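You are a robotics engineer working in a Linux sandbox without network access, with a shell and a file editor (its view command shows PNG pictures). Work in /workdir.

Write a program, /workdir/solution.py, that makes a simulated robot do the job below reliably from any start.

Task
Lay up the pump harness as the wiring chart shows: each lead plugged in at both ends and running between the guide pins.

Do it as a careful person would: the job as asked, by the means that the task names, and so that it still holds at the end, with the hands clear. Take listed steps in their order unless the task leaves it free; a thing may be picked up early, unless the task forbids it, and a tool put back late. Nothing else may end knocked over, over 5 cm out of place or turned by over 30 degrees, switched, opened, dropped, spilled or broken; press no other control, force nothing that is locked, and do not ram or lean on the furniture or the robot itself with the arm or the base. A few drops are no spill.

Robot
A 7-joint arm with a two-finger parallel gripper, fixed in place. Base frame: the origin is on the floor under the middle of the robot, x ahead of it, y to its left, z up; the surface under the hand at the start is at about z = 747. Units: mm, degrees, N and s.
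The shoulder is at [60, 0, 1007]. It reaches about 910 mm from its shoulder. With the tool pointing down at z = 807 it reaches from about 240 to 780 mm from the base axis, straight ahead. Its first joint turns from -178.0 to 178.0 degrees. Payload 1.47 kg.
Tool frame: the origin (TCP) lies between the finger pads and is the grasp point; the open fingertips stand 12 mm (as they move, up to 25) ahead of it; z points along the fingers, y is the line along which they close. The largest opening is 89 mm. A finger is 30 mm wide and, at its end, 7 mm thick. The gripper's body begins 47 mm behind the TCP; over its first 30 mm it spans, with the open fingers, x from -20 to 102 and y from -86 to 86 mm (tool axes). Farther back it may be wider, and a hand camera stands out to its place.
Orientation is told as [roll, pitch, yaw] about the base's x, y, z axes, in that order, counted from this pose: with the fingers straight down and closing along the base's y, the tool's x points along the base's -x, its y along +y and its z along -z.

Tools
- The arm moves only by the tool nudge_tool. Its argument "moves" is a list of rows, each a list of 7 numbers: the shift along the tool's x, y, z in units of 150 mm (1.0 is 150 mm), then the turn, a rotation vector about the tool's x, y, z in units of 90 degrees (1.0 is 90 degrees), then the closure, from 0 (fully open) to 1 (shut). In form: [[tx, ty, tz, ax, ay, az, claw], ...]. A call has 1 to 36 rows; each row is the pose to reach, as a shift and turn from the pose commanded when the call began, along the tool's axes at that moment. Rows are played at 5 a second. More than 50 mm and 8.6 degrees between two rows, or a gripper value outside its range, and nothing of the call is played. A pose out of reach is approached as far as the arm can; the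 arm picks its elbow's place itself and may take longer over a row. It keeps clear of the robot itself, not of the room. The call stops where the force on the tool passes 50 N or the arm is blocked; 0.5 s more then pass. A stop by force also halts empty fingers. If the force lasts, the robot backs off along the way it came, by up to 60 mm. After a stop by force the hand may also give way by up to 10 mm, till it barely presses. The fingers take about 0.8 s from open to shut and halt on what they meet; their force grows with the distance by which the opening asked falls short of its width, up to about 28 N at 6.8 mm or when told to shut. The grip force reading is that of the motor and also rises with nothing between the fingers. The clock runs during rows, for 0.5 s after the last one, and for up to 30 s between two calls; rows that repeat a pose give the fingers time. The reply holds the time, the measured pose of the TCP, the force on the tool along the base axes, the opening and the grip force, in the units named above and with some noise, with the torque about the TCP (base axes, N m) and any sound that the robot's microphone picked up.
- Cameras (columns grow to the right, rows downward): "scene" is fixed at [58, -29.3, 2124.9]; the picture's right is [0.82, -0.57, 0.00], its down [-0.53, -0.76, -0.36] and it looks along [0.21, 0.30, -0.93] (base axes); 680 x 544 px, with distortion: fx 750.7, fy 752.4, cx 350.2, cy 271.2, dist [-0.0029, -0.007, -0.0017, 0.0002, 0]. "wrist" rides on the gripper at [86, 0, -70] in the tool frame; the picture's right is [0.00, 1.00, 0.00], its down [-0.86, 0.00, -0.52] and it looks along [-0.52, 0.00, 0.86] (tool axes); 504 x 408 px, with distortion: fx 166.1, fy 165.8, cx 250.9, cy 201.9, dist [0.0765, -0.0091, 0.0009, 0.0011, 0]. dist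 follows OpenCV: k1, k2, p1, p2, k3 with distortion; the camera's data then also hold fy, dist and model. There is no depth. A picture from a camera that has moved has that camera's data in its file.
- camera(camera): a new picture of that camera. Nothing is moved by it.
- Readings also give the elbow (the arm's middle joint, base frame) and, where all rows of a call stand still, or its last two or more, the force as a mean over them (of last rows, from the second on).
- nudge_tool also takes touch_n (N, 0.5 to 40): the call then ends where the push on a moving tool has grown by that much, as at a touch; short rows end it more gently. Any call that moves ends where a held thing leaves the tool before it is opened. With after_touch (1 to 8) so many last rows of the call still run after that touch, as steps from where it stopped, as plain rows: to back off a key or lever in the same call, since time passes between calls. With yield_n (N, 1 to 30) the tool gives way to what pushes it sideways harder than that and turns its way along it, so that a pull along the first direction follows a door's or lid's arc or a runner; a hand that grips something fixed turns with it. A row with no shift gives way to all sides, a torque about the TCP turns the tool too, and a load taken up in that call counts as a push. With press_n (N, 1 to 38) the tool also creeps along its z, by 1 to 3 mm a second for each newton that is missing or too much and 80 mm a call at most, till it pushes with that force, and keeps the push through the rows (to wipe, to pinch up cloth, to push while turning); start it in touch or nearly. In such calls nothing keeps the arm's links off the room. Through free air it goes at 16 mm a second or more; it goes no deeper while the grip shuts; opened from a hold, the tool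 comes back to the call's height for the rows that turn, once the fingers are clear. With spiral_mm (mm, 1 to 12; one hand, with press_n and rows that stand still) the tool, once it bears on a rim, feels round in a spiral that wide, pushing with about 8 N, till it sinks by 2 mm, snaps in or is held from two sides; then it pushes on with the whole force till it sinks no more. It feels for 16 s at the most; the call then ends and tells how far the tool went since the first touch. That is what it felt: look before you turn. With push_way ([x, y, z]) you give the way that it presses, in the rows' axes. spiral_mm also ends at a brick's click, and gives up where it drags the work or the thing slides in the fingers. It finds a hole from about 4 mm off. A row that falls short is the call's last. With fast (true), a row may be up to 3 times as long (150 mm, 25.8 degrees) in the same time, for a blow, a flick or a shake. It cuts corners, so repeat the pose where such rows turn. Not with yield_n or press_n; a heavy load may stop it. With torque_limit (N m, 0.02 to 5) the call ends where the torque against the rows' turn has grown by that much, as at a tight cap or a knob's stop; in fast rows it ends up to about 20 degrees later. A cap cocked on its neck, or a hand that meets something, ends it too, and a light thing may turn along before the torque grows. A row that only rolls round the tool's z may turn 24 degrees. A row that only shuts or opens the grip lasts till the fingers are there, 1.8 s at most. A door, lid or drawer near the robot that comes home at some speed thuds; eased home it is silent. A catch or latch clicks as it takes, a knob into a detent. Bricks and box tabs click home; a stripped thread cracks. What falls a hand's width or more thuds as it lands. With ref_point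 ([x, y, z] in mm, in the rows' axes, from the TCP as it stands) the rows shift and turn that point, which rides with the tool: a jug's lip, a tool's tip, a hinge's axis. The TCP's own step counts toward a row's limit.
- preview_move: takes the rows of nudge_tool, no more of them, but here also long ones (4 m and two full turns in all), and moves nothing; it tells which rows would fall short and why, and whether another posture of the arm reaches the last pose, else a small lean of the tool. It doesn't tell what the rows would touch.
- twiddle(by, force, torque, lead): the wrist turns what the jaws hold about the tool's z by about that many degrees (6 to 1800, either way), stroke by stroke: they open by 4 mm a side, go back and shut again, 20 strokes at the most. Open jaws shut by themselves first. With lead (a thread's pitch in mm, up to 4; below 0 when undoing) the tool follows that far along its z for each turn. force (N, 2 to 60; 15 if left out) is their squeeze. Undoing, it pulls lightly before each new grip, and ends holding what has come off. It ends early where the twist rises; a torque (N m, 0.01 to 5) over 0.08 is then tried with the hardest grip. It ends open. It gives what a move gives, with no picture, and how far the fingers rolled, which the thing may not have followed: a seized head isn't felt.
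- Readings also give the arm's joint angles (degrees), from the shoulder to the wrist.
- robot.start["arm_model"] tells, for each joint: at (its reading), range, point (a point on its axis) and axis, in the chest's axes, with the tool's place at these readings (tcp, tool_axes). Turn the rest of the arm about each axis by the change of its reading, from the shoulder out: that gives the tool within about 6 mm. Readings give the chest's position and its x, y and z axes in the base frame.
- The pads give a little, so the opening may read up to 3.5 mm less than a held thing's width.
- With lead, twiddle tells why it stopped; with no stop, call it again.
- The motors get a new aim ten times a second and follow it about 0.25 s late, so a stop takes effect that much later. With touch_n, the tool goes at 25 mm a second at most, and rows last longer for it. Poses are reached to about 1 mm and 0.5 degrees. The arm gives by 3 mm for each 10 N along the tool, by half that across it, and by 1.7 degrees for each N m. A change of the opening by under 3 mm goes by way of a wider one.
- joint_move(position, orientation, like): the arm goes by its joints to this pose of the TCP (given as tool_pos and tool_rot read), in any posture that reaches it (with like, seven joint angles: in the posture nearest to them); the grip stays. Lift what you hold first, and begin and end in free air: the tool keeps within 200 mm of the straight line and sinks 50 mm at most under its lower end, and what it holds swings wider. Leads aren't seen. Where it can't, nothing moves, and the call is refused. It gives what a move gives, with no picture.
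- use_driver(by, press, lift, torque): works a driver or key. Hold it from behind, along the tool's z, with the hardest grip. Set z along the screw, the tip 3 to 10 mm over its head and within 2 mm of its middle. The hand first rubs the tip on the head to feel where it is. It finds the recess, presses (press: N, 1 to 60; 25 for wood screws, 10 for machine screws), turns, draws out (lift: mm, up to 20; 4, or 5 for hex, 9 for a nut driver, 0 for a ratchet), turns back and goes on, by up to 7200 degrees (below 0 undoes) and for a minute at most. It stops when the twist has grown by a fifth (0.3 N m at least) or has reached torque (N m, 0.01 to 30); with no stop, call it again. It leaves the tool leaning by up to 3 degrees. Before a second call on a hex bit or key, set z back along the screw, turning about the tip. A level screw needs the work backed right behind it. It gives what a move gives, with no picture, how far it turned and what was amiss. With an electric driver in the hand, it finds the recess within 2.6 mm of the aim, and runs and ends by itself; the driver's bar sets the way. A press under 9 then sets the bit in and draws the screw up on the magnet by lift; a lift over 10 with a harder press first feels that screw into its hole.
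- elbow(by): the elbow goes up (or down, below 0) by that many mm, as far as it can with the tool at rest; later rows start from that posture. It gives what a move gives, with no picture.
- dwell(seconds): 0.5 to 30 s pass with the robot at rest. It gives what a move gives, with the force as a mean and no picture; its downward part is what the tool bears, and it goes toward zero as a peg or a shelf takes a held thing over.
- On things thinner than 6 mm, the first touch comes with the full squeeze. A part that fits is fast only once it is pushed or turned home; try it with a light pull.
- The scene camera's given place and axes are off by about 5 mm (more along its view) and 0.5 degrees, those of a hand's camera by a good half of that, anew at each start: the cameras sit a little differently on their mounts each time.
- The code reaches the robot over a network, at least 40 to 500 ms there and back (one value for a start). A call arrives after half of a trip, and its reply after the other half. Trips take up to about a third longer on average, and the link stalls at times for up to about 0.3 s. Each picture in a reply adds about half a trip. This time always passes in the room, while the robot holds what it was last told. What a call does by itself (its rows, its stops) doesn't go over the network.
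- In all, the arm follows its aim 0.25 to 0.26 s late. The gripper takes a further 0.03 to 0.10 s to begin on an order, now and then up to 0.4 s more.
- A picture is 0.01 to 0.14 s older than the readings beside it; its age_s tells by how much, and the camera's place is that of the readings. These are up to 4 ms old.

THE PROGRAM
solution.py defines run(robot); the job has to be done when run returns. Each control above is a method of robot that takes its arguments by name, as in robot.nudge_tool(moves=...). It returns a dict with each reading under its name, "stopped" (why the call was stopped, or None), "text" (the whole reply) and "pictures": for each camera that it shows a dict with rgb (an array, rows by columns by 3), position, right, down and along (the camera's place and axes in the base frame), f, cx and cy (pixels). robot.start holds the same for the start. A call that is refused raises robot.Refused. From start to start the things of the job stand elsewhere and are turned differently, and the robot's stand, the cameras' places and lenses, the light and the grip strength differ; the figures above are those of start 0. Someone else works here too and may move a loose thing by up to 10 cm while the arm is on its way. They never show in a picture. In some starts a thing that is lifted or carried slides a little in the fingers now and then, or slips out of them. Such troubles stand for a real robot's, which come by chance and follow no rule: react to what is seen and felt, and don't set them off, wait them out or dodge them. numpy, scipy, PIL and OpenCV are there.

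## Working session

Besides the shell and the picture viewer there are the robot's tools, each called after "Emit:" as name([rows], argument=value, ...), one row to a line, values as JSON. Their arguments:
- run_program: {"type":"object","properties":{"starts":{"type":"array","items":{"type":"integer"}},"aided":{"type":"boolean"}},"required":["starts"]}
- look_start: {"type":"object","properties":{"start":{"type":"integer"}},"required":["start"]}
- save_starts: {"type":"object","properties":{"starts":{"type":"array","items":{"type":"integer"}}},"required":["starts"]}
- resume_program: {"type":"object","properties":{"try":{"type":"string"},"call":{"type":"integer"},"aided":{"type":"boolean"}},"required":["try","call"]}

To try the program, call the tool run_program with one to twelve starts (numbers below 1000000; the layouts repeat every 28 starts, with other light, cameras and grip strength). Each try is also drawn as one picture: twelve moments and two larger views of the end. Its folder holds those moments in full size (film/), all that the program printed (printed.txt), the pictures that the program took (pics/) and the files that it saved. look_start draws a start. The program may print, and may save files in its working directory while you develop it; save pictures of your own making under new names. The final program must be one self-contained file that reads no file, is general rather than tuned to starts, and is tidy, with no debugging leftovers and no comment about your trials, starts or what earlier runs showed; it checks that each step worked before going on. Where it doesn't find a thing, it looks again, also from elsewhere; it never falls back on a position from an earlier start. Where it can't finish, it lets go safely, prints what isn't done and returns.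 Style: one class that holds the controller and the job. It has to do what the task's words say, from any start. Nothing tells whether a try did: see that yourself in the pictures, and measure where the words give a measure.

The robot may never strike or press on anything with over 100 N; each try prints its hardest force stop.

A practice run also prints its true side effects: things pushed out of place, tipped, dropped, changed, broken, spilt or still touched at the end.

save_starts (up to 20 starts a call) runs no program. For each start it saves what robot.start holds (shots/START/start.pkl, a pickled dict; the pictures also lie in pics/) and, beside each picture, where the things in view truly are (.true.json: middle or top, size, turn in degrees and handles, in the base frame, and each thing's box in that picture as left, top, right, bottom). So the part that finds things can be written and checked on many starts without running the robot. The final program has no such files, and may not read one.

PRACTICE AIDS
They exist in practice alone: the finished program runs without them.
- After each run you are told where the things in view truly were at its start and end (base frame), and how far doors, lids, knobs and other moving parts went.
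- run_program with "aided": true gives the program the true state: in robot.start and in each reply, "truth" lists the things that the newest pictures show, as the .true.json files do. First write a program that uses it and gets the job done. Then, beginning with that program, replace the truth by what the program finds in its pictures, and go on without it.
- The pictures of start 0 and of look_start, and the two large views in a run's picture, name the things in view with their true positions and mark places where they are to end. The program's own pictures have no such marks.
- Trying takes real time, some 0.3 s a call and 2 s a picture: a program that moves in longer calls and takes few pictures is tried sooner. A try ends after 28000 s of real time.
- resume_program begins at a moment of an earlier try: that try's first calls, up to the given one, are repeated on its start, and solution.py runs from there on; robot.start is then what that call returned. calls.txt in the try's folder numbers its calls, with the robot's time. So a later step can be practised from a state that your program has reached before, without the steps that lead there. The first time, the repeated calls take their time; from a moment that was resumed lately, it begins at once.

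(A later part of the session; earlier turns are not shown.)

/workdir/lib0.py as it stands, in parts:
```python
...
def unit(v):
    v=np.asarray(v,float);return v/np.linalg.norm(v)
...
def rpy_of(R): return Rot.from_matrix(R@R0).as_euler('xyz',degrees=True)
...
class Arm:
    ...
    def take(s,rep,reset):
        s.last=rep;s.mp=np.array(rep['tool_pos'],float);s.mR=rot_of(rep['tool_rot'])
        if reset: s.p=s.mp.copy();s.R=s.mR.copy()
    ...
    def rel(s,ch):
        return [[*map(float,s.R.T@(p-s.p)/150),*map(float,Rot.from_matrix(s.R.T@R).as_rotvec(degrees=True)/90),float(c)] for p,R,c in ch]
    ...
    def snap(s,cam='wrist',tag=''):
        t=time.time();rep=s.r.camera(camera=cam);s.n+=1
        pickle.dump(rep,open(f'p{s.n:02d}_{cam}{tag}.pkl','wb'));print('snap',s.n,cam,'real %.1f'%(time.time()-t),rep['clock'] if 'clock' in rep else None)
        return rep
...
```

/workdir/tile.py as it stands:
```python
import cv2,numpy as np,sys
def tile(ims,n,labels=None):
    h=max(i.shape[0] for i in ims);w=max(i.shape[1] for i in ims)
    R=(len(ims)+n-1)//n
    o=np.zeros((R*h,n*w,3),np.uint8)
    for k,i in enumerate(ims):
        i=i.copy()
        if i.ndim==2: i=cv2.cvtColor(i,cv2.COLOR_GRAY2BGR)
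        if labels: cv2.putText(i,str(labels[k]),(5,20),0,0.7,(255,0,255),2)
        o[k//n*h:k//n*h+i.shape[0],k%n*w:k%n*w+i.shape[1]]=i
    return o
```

```bash
cd /workdir; cat > kin.py <<'E'
from lib0 import *
class Kin:
    def __init__(s,start):
        m=start['arm_model'];c=np.array(start['chest position'],float)
        s.q0=np.radians(m['at']);s.lim=np.array(m['range'],float);s.pt=np.array(m['point'])+c
        s.ax=np.array([unit(a) for a in m['axis']]);s.tcp=np.array(m['tcp'])+c;s.R=Rot.from_matrix(np.array(m['tool_axes']).T).as_matrix()
    def fk(s,q):
        d=np.radians(q)-s.q0;R=np.eye(3);t=np.zeros(3);P=[];A=[]
        E=Rot.from_rotvec(s.ax*d[:,None]).as_matrix()
        for i in range(7):
            P.append(R@s.pt[i]+t);A.append(R@s.ax[i]);t=t+R@(s.pt[i]-E[i]@s.pt[i]);R=R@E[i]
        return R@s.tcp+t,R@s.R,np.array(P),np.array(A)
    def ik(s,p,R,q,rest=None,n=60):
        q=np.array(q,float);W=np.array([1,.3,3,.3,1,.5,.3])
        for it in range(n):
            t,Q,P,A=s.fk(q);e=np.r_[(p-t)/300,Rot.from_matrix(R@Q.T).as_rotvec()]
            J=np.r_[np.cross(A,t-P).T/300,A.T];Ji=J.T@np.linalg.inv(J@J.T+1e-3*np.eye(6))
            dq=Ji@e
            if rest is not None and it<n-8: dq+=.15*(np.eye(7)-Ji@J)@(W*np.radians(rest-q))
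            dq*=min(1,.3/abs(dq).max());q=np.clip(q+np.degrees(dq),s.lim[:,0]+3,s.lim[:,1]-3)
        t,Q,P,A=s.fk(q)
        return q,np.linalg.norm(p-t)+300*Rot.from_matrix(R@Q.T).magnitude()
def grip_R(az,tilt):
    """tool x (camera side) has heading az when upright; tilt>0 swings the fingers toward the camera side"""
    return Rot.from_euler('z',az,degrees=True).as_matrix()@Rot.from_euler('y',-tilt,degrees=True).as_matrix()@np.diag([1.,-1,-1])
E
python3 -c "
from kin import *
np.set_printoptions(suppress=True,precision=1,linewidth=150)
S=pickle.load(open('shots/4/start.pkl','rb'));k=Kin(S)
for x in k.fk(np.zeros(7)): print(x)
print(grip_R(0,80))
rest=np.array([0,0,0,90,0,70,0.])
for p,R in (([302,182,766],grip_R(7,-10)),([473,-210,795],grip_R(90,80)),([473,110,795],grip_R(-90,80)),([473,-210,795],grip_R(70,80)),([473,110,795],grip_R(-70,80)),([473,110,795],grip_R(0,80)),([473,-185,795],grip_R(0,80)),([550,110,795],grip_R(-90,80)),([650,110,795],grip_R(-90,80)),([3,700,766],grip_R(17,-10)),([473,0,1000],grip_R(0,0))):
    q,e=k.ik(np.array(p,float),R,rest,rest);P=k.fk(q)[2];print(p,q,round(e,1),'elbow',P[3],'wrist',P[5])
"

```

```text
[ -41.     0.1 1889.3]
[[-1.  0. -0.]
 [-0. -1.  0.]
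 [-0.  0.  1.]]
[[  60.1    0.  1007. ]
 [  60.1    0.  1007. ]
 [  60.    -0.  1300. ]
 [ 112.5    0.  1300. ]
 [  35.     0.  1642.5]
 [  35.     0.  1642.5]
 [ -41.     0.1 1739.5]]
[[ 0.  0.  1.]
 [-0.  1.  0.]
 [-0. -0.  1.]
 [-0.  1. -0.]
 [-0.  0.  1.]
 [-0.  1. -0.]
 [-0.  0.  1.]]
[[ 0.2  0.   1. ]
 [ 0.  -1.   0. ]
 [ 1.   0.  -0.2]]
[302, 182, 766] [ 26.2  -0.    8.7 155.3   8.4  33.9  20.5] 0.0 elbow [ 102.9   29.9 1300.1] wrist [ 278.2  152.1 1021.4]
[473, -210, 795] [ -52.9   63.     5.    73.1   41.   111.7 -148.6] 0.0 elbow [ 235.5 -224.3 1093.7] wrist [ 433.4 -441.8  901.7]
[473, 110, 795] [ 44.5  50.9  -3.3  96.4 -47.  100.7 154.4] 0.0 elbow [ 248.   180.3 1151.3] wrist [440.2 341.2 905.4]
[473, -210, 795] [ -55.3   51.3    1.5   95.8   54.9   98.2 -152.4] 0.0 elbow [ 210.2 -214.  1149.3] wrist [ 360.7 -415.4  904.1]
[473, 110, 795] [ 45.7  41.8   0.1 114.6 -62.5  90.8 158.9] 0.0 elbow [ 223.6  167.9 1190.5] wrist [368.4 317.5 907.7]
[473, 110, 795] [ 49.9  63.  -15.1 150.6  38.  -92.   31. ] 46.3 elbow [ 253.5  208.6 1094.7] wrist [217.6  70.7 773.7]
[473, -185, 795] [  40.4 -113.  -119.7  158.3   10.7  -31.4 -137.4] 22.0 elbow [-107.8 -203.2  868.6] wrist [ 236.2 -136.5  891.3]
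[550, 110, 795] [ 42.5  60.3  -7.5  79.2 -49.4 101.8 144.9] 0.0 elbow [ 271.5  184.2 1106.9] wrist [506.4 342.3 899.1]
[650, 110, 795] [ 37.8  83.7 -14.9  37.6 -49.5 107.8 126.1] 0.0 elbow [302.8 171.4 988.8] wrist [588.6 345.3 882. ]
[3, 700, 766] [87.7 67.6  9.5 45.1  0.9 70.3 74.2] 0.0 elbow [  63.1  290.7 1070.9] wrist [  46.   636.6 1012.6]
[473, 0, 1000] [ -0.  -12.   -0.  124.2   0.   67.8  -0. ] 0.0 elbow [  50.6    0.  1304.5] wrist [ 397.    -0.1 1246.8]
```

```bash
cd /workdir; cat > lib1.py <<'E'
Z=np.array([0,0,1.])
def hd(a): return np.array([np.cos(np.radians(a)),np.sin(np.radians(a)),0])
REST=np.array([0,0,0,90,0,70,0.])
class A2(Arm):
    def __init__(s,robot):
        super().__init__(robot);s.k=Kin(robot.start)
    def show(s,tag,rep):
        t=rep['text'].split('\n');print(tag,' ; '.join(x for x in t if not x.startswith(('chest','joints allow','elbow'))))
    def go(s,*way,step=30,turn=6,**kw):
        rows=s.rows(way,step,turn)
        for i in range(0,len(rows),36):
            ch=rows[i:i+36];t=time.time()
            rep=s.r.nudge_tool(moves=s.rel(ch),**kw)
            s.p,s.R,s.claw=ch[-1]
            s.take(rep,bool(rep['stopped']) or 'press_n' in kw or 'out of reach' in rep['text'])
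            s.show('GO %d %s real %.1f want %s %s |'%(len(ch),kw,time.time()-t,np.round(ch[-1][0],1),np.round(rpy_of(ch[-1][1]),1)),rep)
            if rep['stopped']: break
        return rep
    def jm(s,p,R):
        q,e=s.k.ik(np.array(p,float),R,REST,REST)
        rep=s.r.joint_move(position=list(map(float,p)),orientation=list(map(float,rpy_of(R))),like=list(map(float,q)));s.take(rep,True);s.show('JM %s'%q.round(),rep)
    def truth(s,rep,col):
        for t in rep.get('truth',[]):
            if col in t['name']: print('   T',{k:v for k,v in t.items() if k not in('box','size')})
    def both(s,col='black'):
        s.truth(s.snap(),col);s.truth(s.snap('scene'),col)
def arc(p0,a0,t0,p1,a1,t1,n=12):
    return [(np.array(p0)*(1-f)+np.array(p1)*f,grip_R(a0+(a1-a0)*f,t0+(t1-t0)*f)) for f in np.linspace(0,1,n+1)[1:]]
TH=10
def pick_pose(c,az):
    R=grip_R(az,-TH);T=np.array(c,float)+4.8*hd(az)-2.4*Z
    return T-25*R[:,2],R
def ins_pose(h,az,up):
    R=grip_R(az,90-TH);T=np.array(h,float)+(13+up+4.8)*Z+2.4*hd(az)
    return T-25*R[:,2],R
E
cat > e2.py <<'E'
def run(robot):
    a=A2(robot)
    a.jm([400,100,1000],grip_R(0,0))
    a.go(([250,60,790],grip_R(0,0),0.865),(None,None));a.go(([250,60,755],None),touch_n=3);a.go(([250,60,790],None,0.65))
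    a.go(([250,60,755],None),touch_n=3);a.go(([250,60,820],None,0.65))
    p,R=pick_pose([307,138,746],7)
    a.go((p+60*Z,R,.65));a.snap()
    a.go((p,R),step=15);a.snap()
    a.go((None,None,1));a.both()
    a.go((p+100*Z,R),step=20);a.both()
    p1,R1=ins_pose([473.4,-185.3,774],90,100)
    a.go(*arc(p+100*Z,7,-TH,[400,0,960],45,30));a.both()
    a.go(*arc([400,0,960],45,30,p1,90,90-TH));a.both()
    a.go(ins_pose([473.4,-185.3,774],90,16),step=15);a.both()
    a.go(ins_pose([473.4,-185.3,774],90,-3),step=2,touch_n=4);a.both()
E
cat > mk.sh <<'E'
#!/bin/bash
cat lib0.py > solution.py; tail -n +2 kin.py >> solution.py; cat lib1.py $1 >> solution.py
E
chmod +x mk.sh; ./mk.sh e2.py; cat > vw.py <<'E'
import sys,glob
from tile import *
d=sorted(glob.glob('runs/*'))[-1] if sys.argv[1]=='-' else glob.glob('runs/'+sys.argv[1]+'*')[0]
cam=sys.argv[2];f=sorted(glob.glob(d+f'/pics/*{cam}.png'))
a,b=(int(sys.argv[3]),int(sys.argv[4])) if len(sys.argv)>4 else (1,99)
f=f[a:b];n=int(sys.argv[5]) if len(sys.argv)>5 else 4
ims=[cv2.imread(x) for x in f]
ims=[np.clip(i*(130/max(60,np.median(i))),0,255).astype(np.uint8) for i in ims]
cv2.imwrite(f'v/{cam}.png',tile(ims,n,[x.split('/')[-1][:3] for x in f]));print(d,len(f))
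E
```

```text
(no output)
```

Emit:
run_program(starts=[32], aided=true)

```text
start 32: the program ran to its end; ended at 37 s after 28 calls; force stops 0; side effects: lu black lead b is still touched; picture: runs/005_start32/film.png
truly, at the start (base frame, mm): red harness lead middle [444.0, 287.0, 743.0]; red harness plug middle [311.0, 285.0, 746.0], turned -80.0 degrees; red harness plug middle [318.0, 241.0, 746.0], turned -80.0 degrees; blue harness lead middle [506.0, -259.0, 743.0]; blue harness plug middle [369.0, -265.0, 746.0], turned -67.0 degrees; blue harness plug middle [387.0, -305.0, 746.0], turned -67.0 degrees; yellow harness lead middle [585.0, -416.0, 743.0]; yellow harness plug middle [459.0, -371.0, 746.0], turned -100.0 degrees; yellow harness plug middle [452.0, -415.0, 746.0], turned -100.0 degrees; green harness lead middle [555.0, 395.0, 743.0]; green harness plug middle [424.0, 369.0, 746.0], turned -69.0 degrees; green harness plug middle [439.0, 328.0, 746.0], turned -69.0 degrees; black harness lead middle [436.0, 175.0, 743.0]; black harness plug middle [302.0, 182.0, 746.0], turned -83.0 degrees; black harness plug middle [307.0, 138.0, 746.0], turned -83.0 degrees
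truly, at the end (base frame, mm): red harness lead middle [444.0, 287.0, 743.0]; red harness plug middle [311.0, 285.0, 746.0], turned -80.0 degrees; red harness plug middle [318.0, 241.0, 746.0], turned -80.0 degrees; blue harness lead middle [506.0, -259.0, 743.0]; blue harness plug middle [369.0, -265.0, 746.0], turned -67.0 degrees; blue harness plug middle [387.0, -305.0, 746.0], turned -67.0 degrees; yellow harness lead middle [585.0, -416.0, 743.0]; yellow harness plug middle [459.0, -371.0, 746.0], turned -100.0 degrees; green harness lead middle [555.0, 395.0, 743.0]; green harness plug middle [424.0, 369.0, 746.0], turned -69.0 degrees; green harness plug middle [439.0, 328.0, 746.0], turned -69.0 degrees; black harness lead middle [442.0, -39.0, 792.0]; black harness plug middle [324.0, 126.0, 747.0], turned 119.0 degrees; black harness plug middle [475.0, -185.0, 794.0], turned -3.0 degrees; wiring chart middle [811.0, 17.0, 873.0], turned -89.0 degrees
, -0.9, -0.3] ; ft_torque: [-0.01, 0.01, -0.05] ; opening: 12.0 ; grip_force: 26.8 ; joint angles: [86.1, -101.2, -98.0, 77.5, -22.0, 102.4, -102.6]
snap 11 wrist real 1.1 None
   T {'name': 'black harness lead', 'centre': [440.0, -41.0, 795.0], 'corners': [[333.0, 107.0, 748.0], [472.0, -185.0, 825.0], [472.0, -185.0, 825.0], [333.0, 107.0, 748.0]], 'top_z': 861.0}
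   T {'name': 'black harness plug', 'centre': [324.0, 126.0, 747.0], 'yaw': 117.0, 'tilt': 86, 'foot_top_z': [739.0, 755.0]}
   T {'name': 'black harness plug', 'centre': [472.0, -185.0, 804.0], 'yaw': -2.0, 'tilt': 1, 'foot_top_z': [781.0, 827.0]}
snap 12 scene real 1.2 None
   T {'name': 'black harness lead', 'centre': [440.0, -41.0, 795.0], 'corners': [[333.0, 107.0, 748.0], [472.0, -185.0, 825.0], [472.0, -185.0, 825.0], [333.0, 107.0, 748.0]], 'top_z': 861.0}
   T {'name': 'black harness plug', 'centre': [324.0, 126.0, 747.0], 'yaw': 117.0, 'tilt': 86, 'foot_top_z': [739.0, 755.0]}
   T {'name': 'black harness plug', 'centre': [472.0, -185.0, 804.0], 'yaw': -2.0, 'tilt': 1, 'foot_top_z': [782.0, 827.0]}
GO 10 {'touch_n': 4} real 2.8 want [ 473.4 -207.5  793.1] [ -0.  80. -90.] | clock: 36.1 ; tool_pos: [474.3, -208.1, 801.4] ; tool_rot: [1.9, 80.4, -88.5] ; contact_force: [3.4, 1.0, -0.1] ; ft_torque: [0.03, -0.13, -0.06] ; opening: 12.0 ; grip_force: 26.9 ; joint angles: [86.8, -101.9, -98.6, 76.3, -22.2, 102.2, -103.9] ; stopped in row 8: the force on the tool changed by as much as was asked; the commanded pose now lies on the row's line, as far along as the tool got
snap 13 wrist real 1.1 None
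   T {'name': 'black harness lead', 'centre': [442.0, -39.0, 792.0], 'corners': [[334.0, 107.0, 747.0], [474.0, -185.0, 815.0], [474.0, -185.0, 815.0], [334.0, 107.0, 747.0]], 'top_z': 852.0}
   T {'name': 'black harness plug', 'centre': [324.0, 126.0, 747.0], 'yaw': 119.0, 'tilt': 88, 'foot_top_z': [740.0, 753.0]}
   T {'name': 'black harness plug', 'centre': [475.0, -185.0, 794.0], 'yaw': -3.0, 'tilt': 1, 'foot_top_z': [771.0, 817.0]}
snap 14 scene real 1.3 None
   T {'name': 'black harness lead', 'centre': [442.0, -39.0, 792.0], 'corners': [[334.0, 107.0, 747.0], [474.0, -185.0, 815.0], [474.0, -185.0, 815.0], [334.0, 107.0, 747.0]], 'top_z': 852.0}
   T {'name': 'black harness plug', 'centre': [324.0, 126.0, 747.0], 'yaw': 119.0, 'tilt': 88, 'foot_top_z': [740.0, 753.0]}
   T {'name': 'black harness plug', 'centre': [475.0, -185.0, 794.0], 'yaw': -3.0, 'tilt': 1, 'foot_top_z': [771.0, 817.0]}
```

```bash
cd /workdir; cat $(ls -d runs/* | tail -1)/printed.txt | cut -c1-420; python3 vw.py - wrist 1 99 3; python3 vw.py - scene 1 7 3
```

```text
JM [ 11. -24.   5. 134.   2.  69.  15.] clock: 4.1 ; tool_pos: [399.7, 100.2, 999.8] ; tool_rot: [0.1, 0.1, 179.9] ; contact_force: [0.5, -0.6, 0.9] ; ft_torque: [0.01, -0.01, -0.01] ; opening: 88.7 ; grip_force: 0.1 ; joint angles: [11.2, -23.8, 4.6, 134.6, 1.9, 69.0, 14.9]
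GO 10 {} real 1.8 want [250.  60. 790.] [  0.   0. 180.] | clock: 8.0 ; tool_pos: [250.9, 61.9, 790.8] ; tool_rot: [0.1, -0.2, -180.0] ; contact_force: [0.4, -0.1, -0.4] ; ft_torque: [0.0, 0.02, 0.01] ; opening: 11.6 ; grip_force: 0.1 ; joint angles: [56.9, -53.2, -59.3, 177.7, -57.7, 54.5, 54.4]
GO 2 {'touch_n': 3} real 1.8 want [250.  60. 755.] [  0.   0. 180.] | clock: 10.2 ; tool_pos: [250.5, 61.4, 765.5] ; tool_rot: [0.0, -0.2, -179.9] ; contact_force: [0.2, -0.3, 0.5] ; ft_torque: [-0.06, -0.01, -0.03] ; opening: 11.6 ; grip_force: 0.1 ; joint angles: [60.4, -44.0, -67.2, 177.8, -65.0, 45.0, 57.4] ; stopped in row 2: the force on the tool changed by as much as was asked; the commanded pose now lies on t
GO 1 {} real 0.7 want [250.  60. 790.] [   0.    -0.2 -179.9] | clock: 11.6 ; tool_pos: [249.9, 59.6, 789.1] ; tool_rot: [0.0, -0.2, -179.9] ; contact_force: [-0.9, -0.3, -0.6] ; ft_torque: [-0.01, -0.03, 0.0] ; opening: 31.7 ; grip_force: 0.0 ; joint angles: [55.8, -53.2, -59.5, 178.2, -58.2, 54.3, 53.7]
GO 2 {'touch_n': 3} real 1.1 want [250.  60. 755.] [   0.    -0.2 -179.9] | clock: 13.7 ; tool_pos: [250.1, 59.4, 764.9] ; tool_rot: [0.0, -0.1, -179.9] ; contact_force: [0.3, 0.2, 0.5] ; ft_torque: [-0.02, -0.02, 0.01] ; opening: 31.7 ; grip_force: 0.0 ; joint angles: [59.4, -44.0, -66.9, 178.1, -65.0, 44.9, 56.7] ; stopped in row 2: the force on the tool changed by as much as was asked; the commanded pose now lies 
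GO 2 {} real 1.3 want [250.  60. 820.] [ 0.000e+00 -1.000e-01 -1.799e+02] | clock: 14.8 ; tool_pos: [248.4, 59.8, 819.2] ; tool_rot: [0.0, 0.0, -179.9] ; contact_force: [0.2, 0.5, -0.3] ; ft_torque: [-0.04, -0.01, 0.0] ; opening: 31.7 ; grip_force: 0.0 ; joint angles: [54.4, -62.3, -51.9, 177.2, -50.7, 64.0, 51.9]
GO 4 {} real 0.7 want [316.1 139.1 828.2] [   0.  -10. -173.] | clock: 16.4 ; tool_pos: [315.5, 139.5, 829.6] ; tool_rot: [0.0, -10.2, -172.9] ; contact_force: [-1.5, -0.1, -0.7] ; ft_torque: [0.02, 0.01, 0.0] ; opening: 31.7 ; grip_force: 0.1 ; joint angles: [93.7, -34.7, -69.5, 152.9, -34.3, 56.7, 47.1]
snap 1 wrist real 2.4 None
GO 4 {} real 0.9 want [316.1 139.1 768.2] [   0.  -10. -173.] | clock: 18.3 ; tool_pos: [315.1, 138.5, 768.9] ; tool_rot: [-0.1, -10.1, -173.0] ; contact_force: [-0.5, 1.3, 0.0] ; ft_torque: [-0.01, -0.01, -0.02] ; opening: 31.7 ; grip_force: 0.0 ; joint angles: [108.9, -25.3, -89.2, 155.3, -35.4, 41.4, 45.1]
snap 2 wrist real 1.0 None
GO 1 {} real 0.9 want [316.1 139.1 768.2] [   0.  -10. -173.] | clock: 20.0 ; tool_pos: [314.9, 138.7, 769.1] ; tool_rot: [-0.2, -10.0, -172.9] ; contact_force: [0.2, 0.0, 1.1] ; mean force: [-0.14, -0.02, 0.24] ; ft_torque: [0.0, 0.03, 0.0] ; opening: 12.0 ; grip_force: 26.6 ; joint angles: [108.6, -25.3, -89.0, 155.4, -35.5, 41.3, 45.2]
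snap 3 wrist real 1.3 None
   T {'name': 'black harness lead', 'centre': [436.0, 175.0, 743.0], 'corners': [[323.0, 184.0, 746.0], [328.0, 141.0, 746.0], [532.0, 168.0, 742.0], [526.0, 203.0, 742.0]], 'top_z': 746.0}
   T {'name': 'black harness plug', 'centre': [302.0, 182.0, 746.0], 'yaw': -83.0, 'tilt': 90, 'foot_top_z': [740.0, 752.0]}
   T {'name': 'black harness plug', 'centre': [307.0, 138.0, 746.0], 'yaw': -83.0, 'tilt': 90, 'foot_top_z': [740.0, 752.0]}
snap 4 scene real 1.3 None
   T {'name': 'black harness lead', 'centre': [436.0, 175.0, 743.0], 'corners': [[323.0, 184.0, 746.0], [328.0, 141.0, 746.0], [532.0, 168.0, 742.0], [526.0, 203.0, 742.0]], 'top_z': 746.0}
   T {'name': 'black harness plug', 'centre': [302.0, 182.0, 746.0], 'yaw': -83.0, 'tilt': 90, 'foot_top_z': [740.0, 752.0]}
   T {'name': 'black harness plug', 'centre': [307.0, 138.0, 746.0], 'yaw': -83.0, 'tilt': 90, 'foot_top_z': [740.0, 752.0]}
GO 5 {} real 2.0 want [316.1 139.1 868.2] [   0.  -10. -173.] | clock: 22.4 ; tool_pos: [314.5, 138.6, 868.6] ; tool_rot: [-0.1, -10.0, -172.9] ; contact_force: [0.7, 0.1, 0.5] ; ft_torque: [-0.02, 0.03, -0.02] ; opening: 12.0 ; grip_force: 27.2 ; joint angles: [88.8, -39.5, -61.1, 150.7, -32.0, 65.0, 47.4]
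snap 5 wrist real 1.4 None
   T {'name': 'black harness lead', 'centre': [430.0, 164.0, 771.0], 'corners': [[328.0, 140.0, 845.0], [516.0, 138.0, 752.0], [518.0, 172.0, 742.0], [323.0, 186.0, 746.0]], 'top_z': 845.0}
   T {'name': 'black harness plug', 'centre': [302.0, 184.0, 746.0], 'yaw': -83.0, 'tilt': 90, 'foot_top_z': [739.0, 754.0]}
   T {'name': 'black harness plug', 'centre': [307.0, 138.0, 845.0], 'yaw': -83.0, 'tilt': 90, 'foot_top_z': [839.0, 852.0]}
snap 6 scene real 1.4 None
   T {'name': 'black harness lead', 'centre': [430.0, 164.0, 771.0], 'corners': [[328.0, 140.0, 845.0], [516.0, 138.0, 752.0], [518.0, 172.0, 742.0], [323.0, 186.0, 746.0]], 'top_z': 845.0}
   T {'name': 'black harness plug', 'centre': [302.0, 184.0, 746.0], 'yaw': -83.0, 'tilt': 90, 'foot_top_z': [739.0, 754.0]}
   T {'name': 'black harness plug', 'centre': [307.0, 138.0, 845.0], 'yaw': -83.0, 'tilt': 90, 'foot_top_z': [839.0, 852.0]}
GO 12 {} real 3.8 want [400.   0. 960.] [   0.   30. -135.] | clock: 26.3 ; tool_pos: [397.9, -1.5, 958.0] ; tool_rot: [0.2, 30.1, -135.0] ; contact_force: [1.2, -0.7, 0.6] ; ft_torque: [0.0, 0.02, 0.04] ; opening: 12.0 ; grip_force: 27.2 ; joint angles: [58.0, -85.6, -61.5, 155.6, -57.6, 67.4, -9.0]
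snap 7 wrist real 1.2 None
   T {'name': 'black harness lead', 'centre': [447.0, 99.0, 828.0], 'corners': [[321.0, 183.0, 746.0], [416.0, 16.0, 949.0], [515.0, 81.0, 809.0], [321.0, 183.0, 746.0]], 'top_z': 958.0}
   T {'name': 'black harness plug', 'centre': [301.0, 190.0, 746.0], 'yaw': -121.0, 'tilt': 90, 'foot_top_z': [740.0, 752.0]}
   T {'name': 'black harness plug', 'centre': [404.0, 5.0, 936.0], 'yaw': -46.0, 'tilt': 51, 'foot_top_z': [917.0, 955.0]}
snap 8 scene real 1.5 None
   T {'name': 'black harness lead', 'centre': [447.0, 99.0, 827.0], 'corners': [[321.0, 183.0, 746.0], [416.0, 16.0, 949.0], [515.0, 81.0, 809.0], [321.0, 183.0, 746.0]], 'top_z': 958.0}
   T {'name': 'black harness plug', 'centre': [301.0, 190.0, 746.0], 'yaw': -121.0, 'tilt': 90, 'foot_top_z': [740.0, 752.0]}
   T {'name': 'black harness plug', 'centre': [404.0, 5.0, 936.0], 'yaw': -46.0, 'tilt': 51, 'foot_top_z': [916.0, 955.0]}
GO 12 {} real 3.9 want [ 473.4 -207.5  896.1] [ -0.  80. -90.] | clock: 30.2 ; tool_pos: [474.4, -208.7, 895.2] ; tool_rot: [-1.0, 80.0, -91.0] ; contact_force: [-0.1, -0.1, -0.4] ; ft_torque: [-0.03, 0.03, 0.02] ; opening: 12.0 ; grip_force: 26.7 ; joint angles: [84.6, -98.8, -89.9, 81.2, -19.3, 103.6, -93.6]
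snap 9 wrist real 1.9 None
   T {'name': 'black harness lead', 'centre': [436.0, -43.0, 828.0], 'corners': [[330.0, 106.0, 749.0], [474.0, -185.0, 909.0], [474.0, -185.0, 909.0], [330.0, 106.0, 749.0]], 'top_z': 934.0}
   T {'name': 'black harness plug', 'centre': [321.0, 124.0, 747.0], 'yaw': -157.0, 'tilt': 85, 'foot_top_z': [737.0, 758.0]}
   T {'name': 'black harness plug', 'centre': [474.0, -185.0, 888.0], 'yaw': -2.0, 'tilt': 1, 'foot_top_z': [865.0, 911.0]}
snap 10 scene real 1.3 None
   T {'name': 'black harness lead', 'centre': [436.0, -43.0, 828.0], 'corners': [[330.0, 106.0, 749.0], [474.0, -185.0, 909.0], [474.0, -185.0, 909.0], [330.0, 106.0, 749.0]], 'top_z': 934.0}
   T {'name': 'black harness plug', 'centre': [321.0, 124.0, 747.0], 'yaw': -157.0, 'tilt': 85, 'foot_top_z': [737.0, 758.0]}
   T {'name': 'black harness plug', 'centre': [474.0, -185.0, 888.0], 'yaw': -2.0, 'tilt': 1, 'foot_top_z': [865.0, 911.0]}
GO 6 {} real 2.3 want [ 473.4 -207.5  812.1] [ -0.  80. -90.] | clock: 33.0 ; tool_pos: [471.9, -207.9, 811.5] ; tool_rot: [-0.9, 80.1, -91.0] ; contact_force: [-0.9, -0.9, -0.3] ; ft_torque: [-0.01, 0.01, -0.05] ; opening: 12.0 ; grip_force: 26.8 ; joint angles: [86.1, -101.2, -98.0, 77.5, -22.0, 102.4, -102.6]
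snap 11 wrist real 1.1 None
   T {'name': 'black harness lead', 'centre': [440.0, -41.0, 795.0], 'corners': [[333.0, 107.0, 748.0], [472.0, -185.0, 825.0], [472.0, -185.0, 825.0], [333.0, 107.0, 748.0]], 'top_z': 861.0}
   T {'name': 'black harness plug', 'centre': [324.0, 126.0, 747.0], 'yaw': 117.0, 'tilt': 86, 'foot_top_z': [739.0, 755.0]}
   T {'name': 'black harness plug', 'centre': [472.0, -185.0, 804.0], 'yaw': -2.0, 'tilt': 1, 'foot_top_z': [781.0, 827.0]}
snap 12 scene real 1.2 None
   T {'name': 'black harness lead', 'centre': [440.0, -41.0, 795.0], 'corners': [[333.0, 107.0, 748.0], [472.0, -185.0, 825.0], [472.0, -185.0, 825.0], [333.0, 107.0, 748.0]], 'top_z': 861.0}
   T {'name': 'black harness plug', 'centre': [324.0, 126.0, 747.0], 'yaw': 117.0, 'tilt': 86, 'foot_top_z': [739.0, 755.0]}
   T {'name': 'black harness plug', 'centre': [472.0, -185.0, 804.0], 'yaw': -2.0, 'tilt': 1, 'foot_top_z': [782.0, 827.0]}
GO 10 {'touch_n': 4} real 2.8 want [ 473.4 -207.5  793.1] [ -0.  80. -90.] | clock: 36.1 ; tool_pos: [474.3, -208.1, 801.4] ; tool_rot: [1.9, 80.4, -88.5] ; contact_force: [3.4, 1.0, -0.1] ; ft_torque: [0.03, -0.13, -0.06] ; opening: 12.0 ; grip_force: 26.9 ; joint angles: [86.8, -101.9, -98.6, 76.3, -22.2, 102.2, -103.9] ; stopped in row 8: the force on the tool changed by as much as was asked; the commanded pose no
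snap 13 wrist real 1.1 None
   T {'name': 'black harness lead', 'centre': [442.0, -39.0, 792.0], 'corners': [[334.0, 107.0, 747.0], [474.0, -185.0, 815.0], [474.0, -185.0, 815.0], [334.0, 107.0, 747.0]], 'top_z': 852.0}
   T {'name': 'black harness plug', 'centre': [324.0, 126.0, 747.0], 'yaw': 119.0, 'tilt': 88, 'foot_top_z': [740.0, 753.0]}
   T {'name': 'black harness plug', 'centre': [475.0, -185.0, 794.0], 'yaw': -3.0, 'tilt': 1, 'foot_top_z': [771.0, 817.0]}
snap 14 scene real 1.3 None
   T {'name': 'black harness lead', 'centre': [442.0, -39.0, 792.0], 'corners': [[334.0, 107.0, 747.0], [474.0, -185.0, 815.0], [474.0, -185.0, 815.0], [334.0, 107.0, 747.0]], 'top_z': 852.0}
   T {'name': 'black harness plug', 'centre': [324.0, 126.0, 747.0], 'yaw': 119.0, 'tilt': 88, 'foot_top_z': [740.0, 753.0]}
   T {'name': 'black harness plug', 'centre': [475.0, -185.0, 794.0], 'yaw': -3.0, 'tilt': 1, 'foot_top_z': [771.0, 817.0]}
runs/005_start32 8
runs/005_start32 6
```

View /workdir/v/wrist.png

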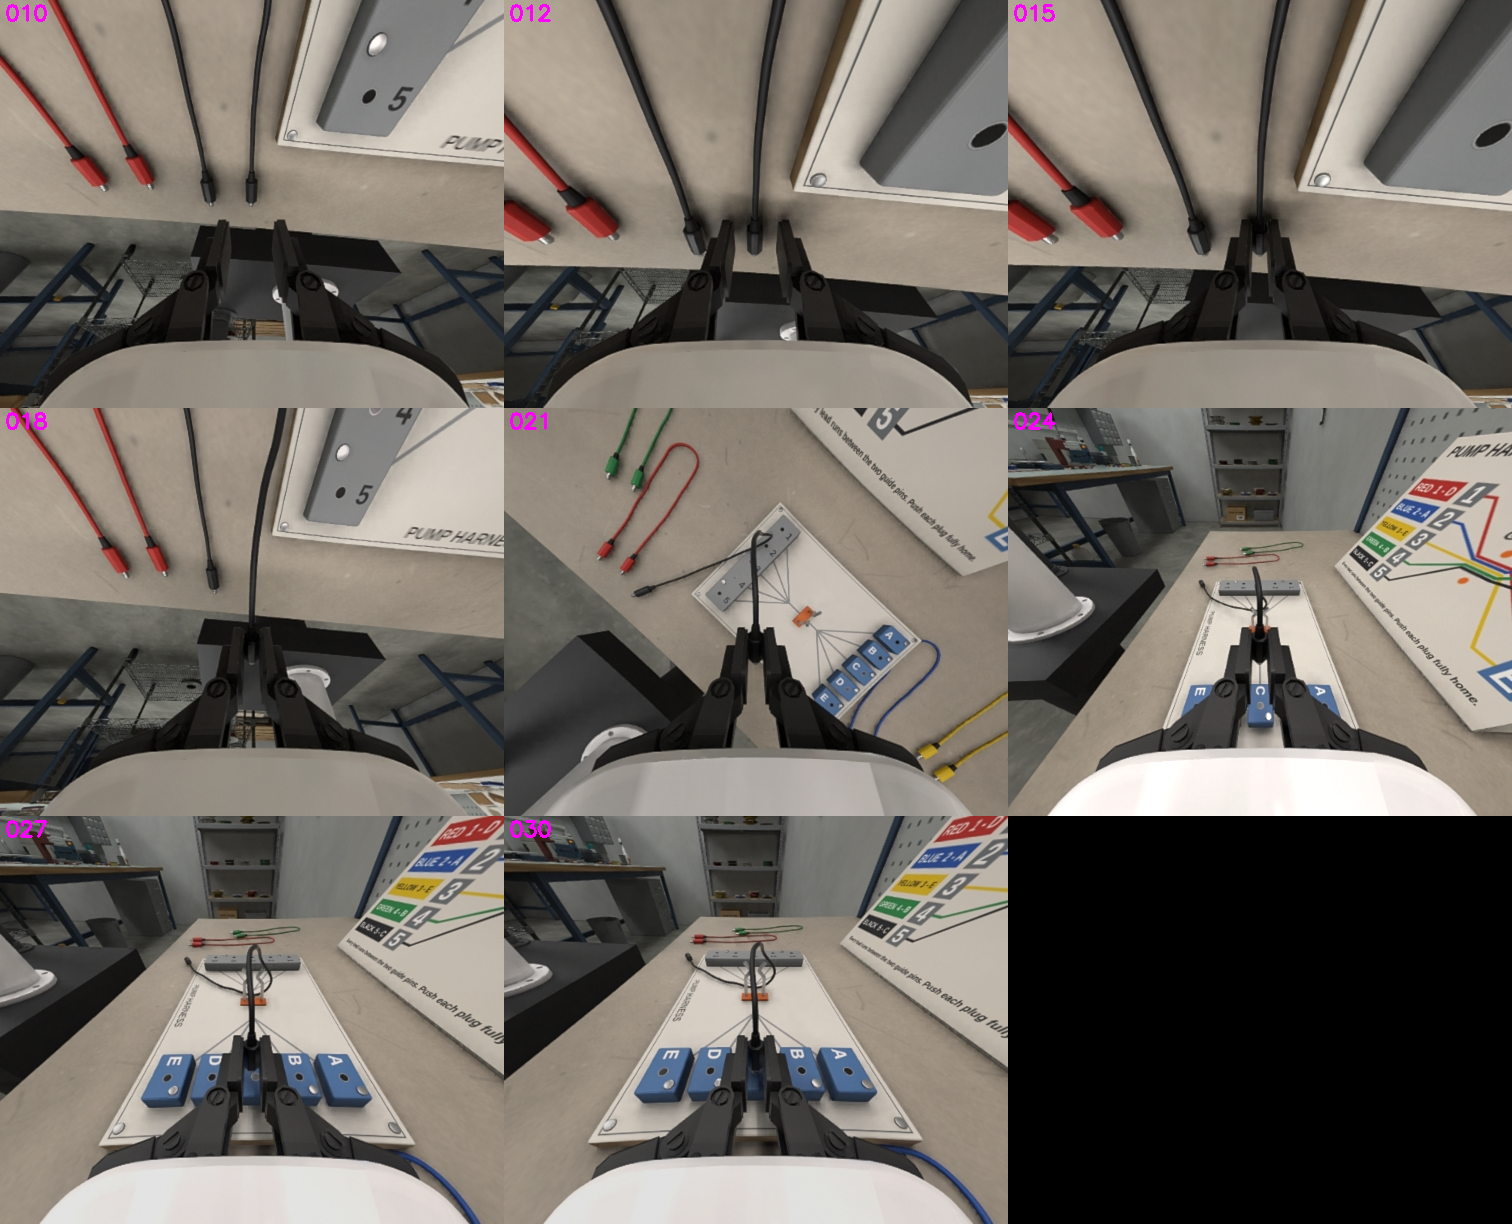

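View /workdir/v/scene.png

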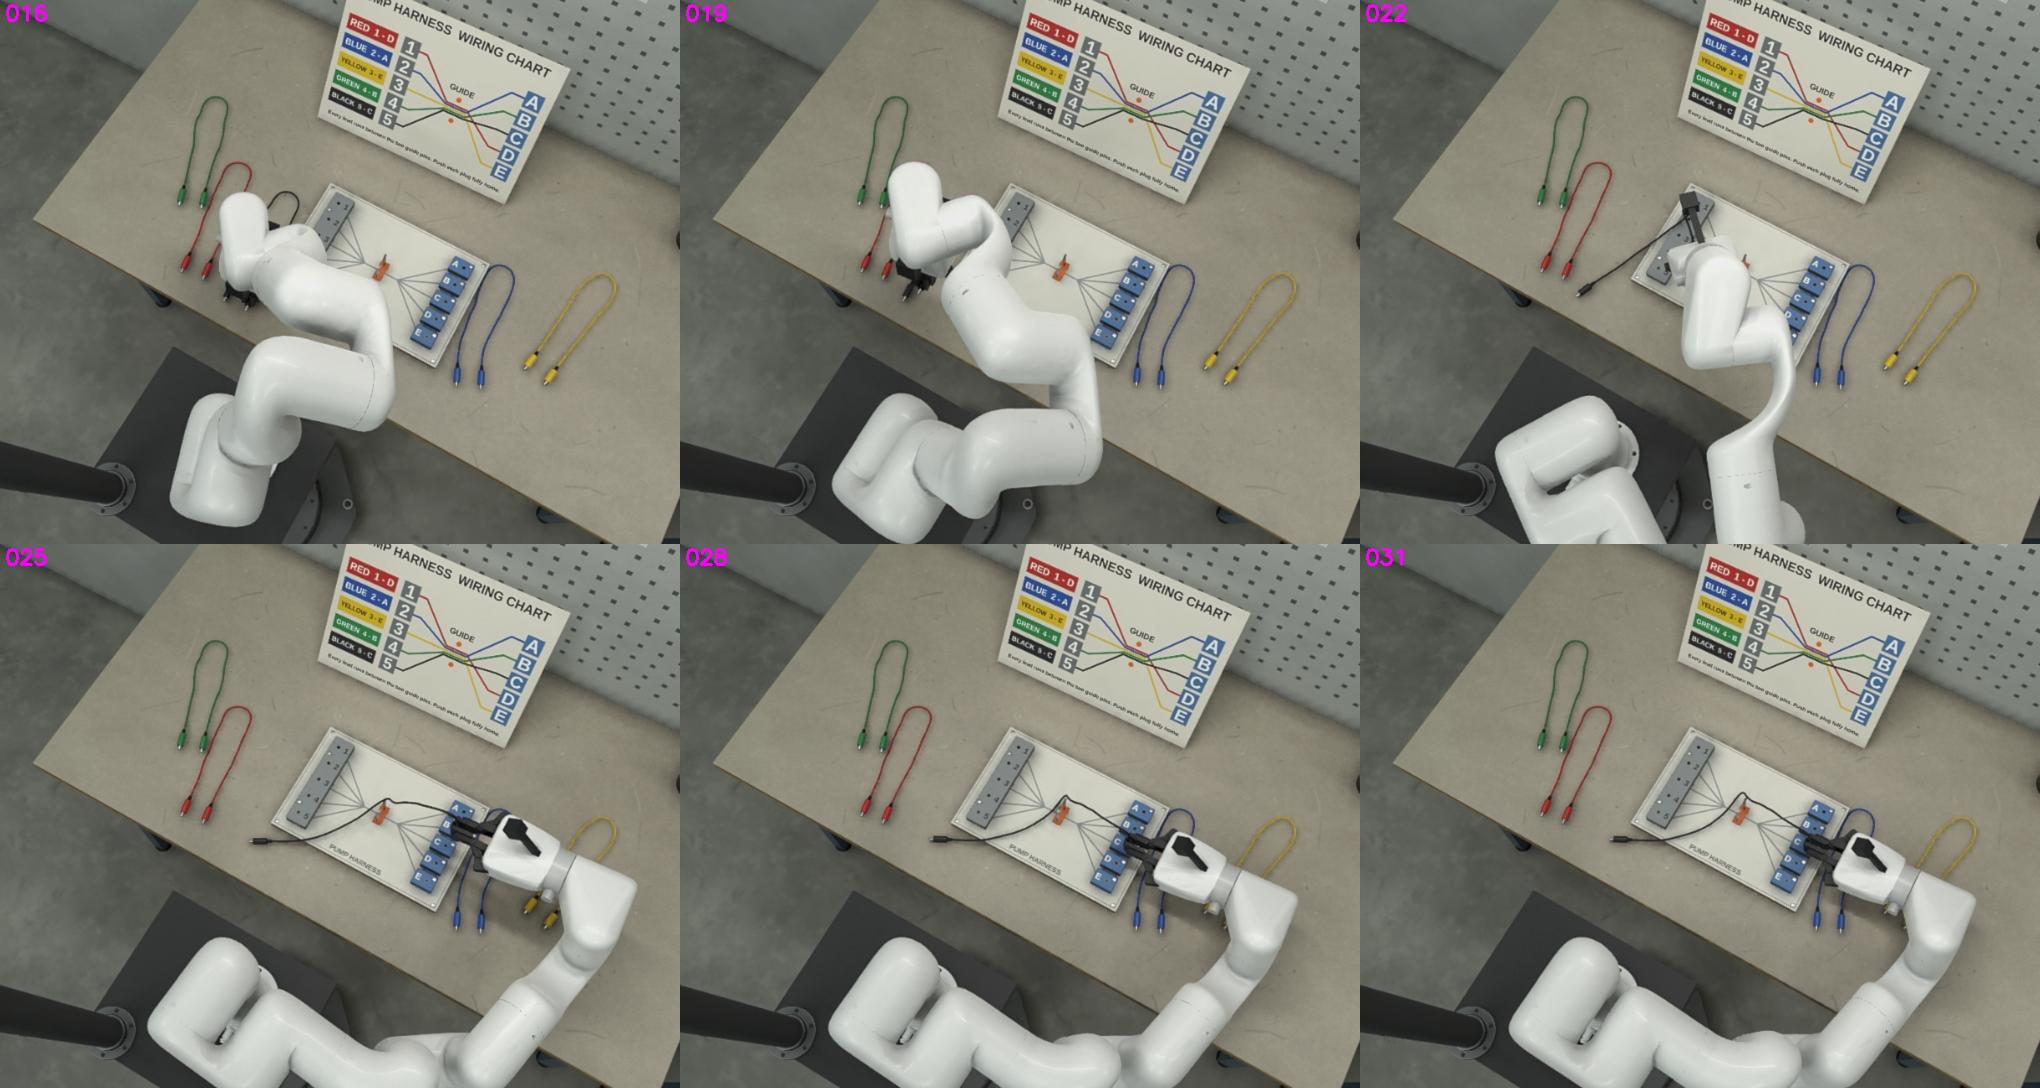

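```bash
cd /workdir; cat runs/005_start32/calls.txt | cut -c1-150; tail -c 900 runs/005_start32/printed.txt | head -c 10; grep -o "stopped in row 8.*" runs/005_start32/printed.txt
python3 - <<'E'
import pickle
S=pickle.load(open('shots/4/start.pkl','rb'))
open('lib1.py','a').write(f"\nMODEL={ {'arm_model':S['arm_model'],'chest position':S['chest position']} }\n")
E
sed -i "s/s.k=Kin(robot.start)/s.k=Kin(MODEL);s.claw=1. if robot.start['opening']<14 else 1-robot.start['opening']\/89/" lib1.py
cat > e3.py <<'E'
def run(robot):
    a=A2(robot);print(list(robot.start))
    h=[474,-185.3,774]
    a.go(ins_pose(h,90,8),(None,None),step=2)
    for up in range(7,-6,-1):
        r=a.go(ins_pose(h,90,up),(None,None),(None,None))
        if abs(r['contact_force'][2])>28: break
    a.both()
    a.go((a.mp,a.mR),(None,None,.72),(None,None));a.both()
    a.go((a.p-35*a.R[:,2],None));a.go((a.p-40*a.R[:,2]+40*Z,None));a.both()
    a.go(*arc(a.p,90,80,[400,0,1000],0,0));a.both()
E
./mk.sh e3.py
```

```text
1 4.1 s joint_move
2 8.0 s nudge_tool
3 10.2 s nudge_tool
4 11.6 s nudge_tool
5 13.7 s nudge_tool
6 14.8 s nudge_tool
7 16.4 s nudge_tool
8 16.6 s camera
9 18.3 s nudge_tool
10 18.5 s camera
11 20.0 s nudge_tool
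12 20.2 s camera
13 20.6 s camera
14 22.4 s nudge_tool
15 22.7 s camera
16 23.1 s camera
17 26.3 s nudge_tool
18 26.5 s camera
19 26.9 s camera
20 30.2 s nudge_tool
21 30.7 s camera
22 31.0 s camera
23 33.0 s nudge_tool
24 33.3 s camera
25 33.6 s camera
26 36.1 s nudge_tool
27 36.4 s camera
28 36.8 s camera
e': 'blackstopped in row 8: the force on the tool changed by as much as was asked; the commanded pose now lies on the row's line, as far along as the tool got
```

Emit:
resume_program(try="005_start32", call=26, aided=true)

```text
start 32: the program ran to its end; ended at 66 s after 26 calls; force stops 1, the hardest at 50 N; side effects: none; picture: runs/006_start32/film.png
truly, at the start (base frame, mm): red harness lead middle [444.0, 287.0, 743.0]; red harness plug middle [311.0, 285.0, 746.0], turned -80.0 degrees; red harness plug middle [318.0, 241.0, 746.0], turned -80.0 degrees; blue harness lead middle [506.0, -259.0, 743.0]; blue harness plug middle [369.0, -265.0, 746.0], turned -67.0 degrees; blue harness plug middle [387.0, -305.0, 746.0], turned -67.0 degrees; yellow harness lead middle [585.0, -416.0, 743.0]; yellow harness plug middle [459.0, -371.0, 746.0], turned -100.0 degrees; yellow harness plug middle [452.0, -415.0, 746.0], turned -100.0 degrees; green harness lead middle [555.0, 395.0, 743.0]; green harness plug middle [424.0, 369.0, 746.0], turned -69.0 degrees; green harness plug middle [439.0, 328.0, 746.0], turned -69.0 degrees; black harness lead middle [436.0, 175.0, 743.0]; black harness plug middle [302.0, 182.0, 746.0], turned -83.0 degrees; black harness plug middle [307.0, 138.0, 746.0], turned -83.0 degrees
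truly, at the end (base frame, mm): red harness lead middle [444.0, 287.0, 743.0]; red harness plug middle [311.0, 285.0, 746.0], turned -80.0 degrees; red harness plug middle [318.0, 241.0, 746.0], turned -80.0 degrees; blue harness lead middle [506.0, -259.0, 743.0]; blue harness plug middle [369.0, -265.0, 746.0], turned -67.0 degrees; blue harness plug middle [387.0, -305.0, 746.0], turned -67.0 degrees; yellow harness lead middle [585.0, -416.0, 743.0]; yellow harness plug middle [459.0, -371.0, 746.0], turned -100.0 degrees; yellow harness plug middle [452.0, -415.0, 746.0], turned -100.0 degrees; green harness lead middle [555.0, 395.0, 743.0]; green harness plug middle [424.0, 369.0, 746.0], turned -69.0 degrees; green harness plug middle [439.0, 328.0, 746.0], turned -69.0 degrees; black harness lead middle [443.0, -36.0, 791.0]; black harness plug middle [326.0, 129.0, 747.0], turned 119.0 degrees; black harness plug middle [475.0, -185.0, 789.0], turned -1.0 degrees; wiring chart middle [811.0, 17.0, 873.0], turned -89.0 degrees
 | clock: 59.1 ; tool_pos: [474.2, -281.5, 850.0] ; tool_rot: [1.6, 80.0, -88.9] ; contact_force: [-0.2, -1.2, 0.2] ; ft_torque: [-0.01, -0.02, 0.02] ; opening: 25.3 ; grip_force: 0.0 ; joint angles: [96.9, -96.3, -96.6, 52.2, -17.3, 117.3, -106.0] ; stops so far: 1, the hardest at 50 N
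snap 5 wrist real 1.1 None
   T {'name': 'black harness lead', 'centre': [443.0, -36.0, 791.0], 'corners': [[335.0, 110.0, 749.0], [474.0, -185.0, 810.0], [474.0, -185.0, 810.0], [335.0, 110.0, 749.0]], 'top_z': 848.0}
   T {'name': 'black harness plug', 'centre': [326.0, 129.0, 747.0], 'yaw': 119.0, 'tilt': 85, 'foot_top_z': [739.0, 755.0]}
   T {'name': 'black harness plug', 'centre': [475.0, -185.0, 789.0], 'yaw': -1.0, 'tilt': 1, 'foot_top_z': [766.0, 812.0]}
snap 6 scene real 1.1 None
   T {'name': 'black harness lead', 'centre': [443.0, -36.0, 791.0], 'corners': [[335.0, 110.0, 749.0], [474.0, -185.0, 810.0], [474.0, -185.0, 810.0], [335.0, 110.0, 749.0]], 'top_z': 848.0}
   T {'name': 'black harness plug', 'centre': [326.0, 129.0, 747.0], 'yaw': 119.0, 'tilt': 85, 'foot_top_z': [739.0, 755.0]}
   T {'name': 'black harness plug', 'centre': [475.0, -185.0, 789.0], 'yaw': -1.0, 'tilt': 1, 'foot_top_z': [766.0, 812.0]}
GO 24 {} real 3.8 want [ 400.    0. 1000.] [  0.   0. 180.] | clock: 65.3 ; tool_pos: [400.1, 1.8, 999.3] ; tool_rot: [0.4, -0.3, -179.8] ; contact_force: [0.0, 0.1, -1.2] ; ft_torque: [0.01, -0.01, 0.0] ; opening: 25.3 ; grip_force: 0.2 ; joint angles: [36.7, -30.9, -30.1, 136.1, -16.0, 72.4, 15.0] ; stops so far: 1, the hardest at 50 N
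snap 7 wrist real 2.3 None
   T {'name': 'black harness lead', 'centre': [443.0, -36.0, 791.0], 'corners': [[335.0, 110.0, 749.0], [474.0, -185.0, 810.0], [474.0, -185.0, 810.0], [335.0, 110.0, 749.0]], 'top_z': 848.0}
   T {'name': 'black harness plug', 'centre': [326.0, 129.0, 747.0], 'yaw': 119.0, 'tilt': 85, 'foot_top_z': [739.0, 755.0]}
   T {'name': 'black harness plug', 'centre': [475.0, -185.0, 789.0], 'yaw': -1.0, 'tilt': 1, 'foot_top_z': [766.0, 812.0]}
snap 8 scene real 1.2 None
   T {'name': 'black harness lead', 'centre': [443.0, -36.0, 791.0], 'corners': [[335.0, 110.0, 749.0], [474.0, -185.0, 810.0], [474.0, -185.0, 810.0], [335.0, 110.0, 749.0]], 'top_z': 848.0}
   T {'name': 'black harness plug', 'centre': [326.0, 129.0, 747.0], 'yaw': 119.0, 'tilt': 85, 'foot_top_z': [739.0, 755.0]}
   T {'name': 'black harness plug', 'centre': [475.0, -185.0, 789.0], 'yaw': -1.0, 'tilt': 1, 'foot_top_z': [766.0, 812.0]}
```

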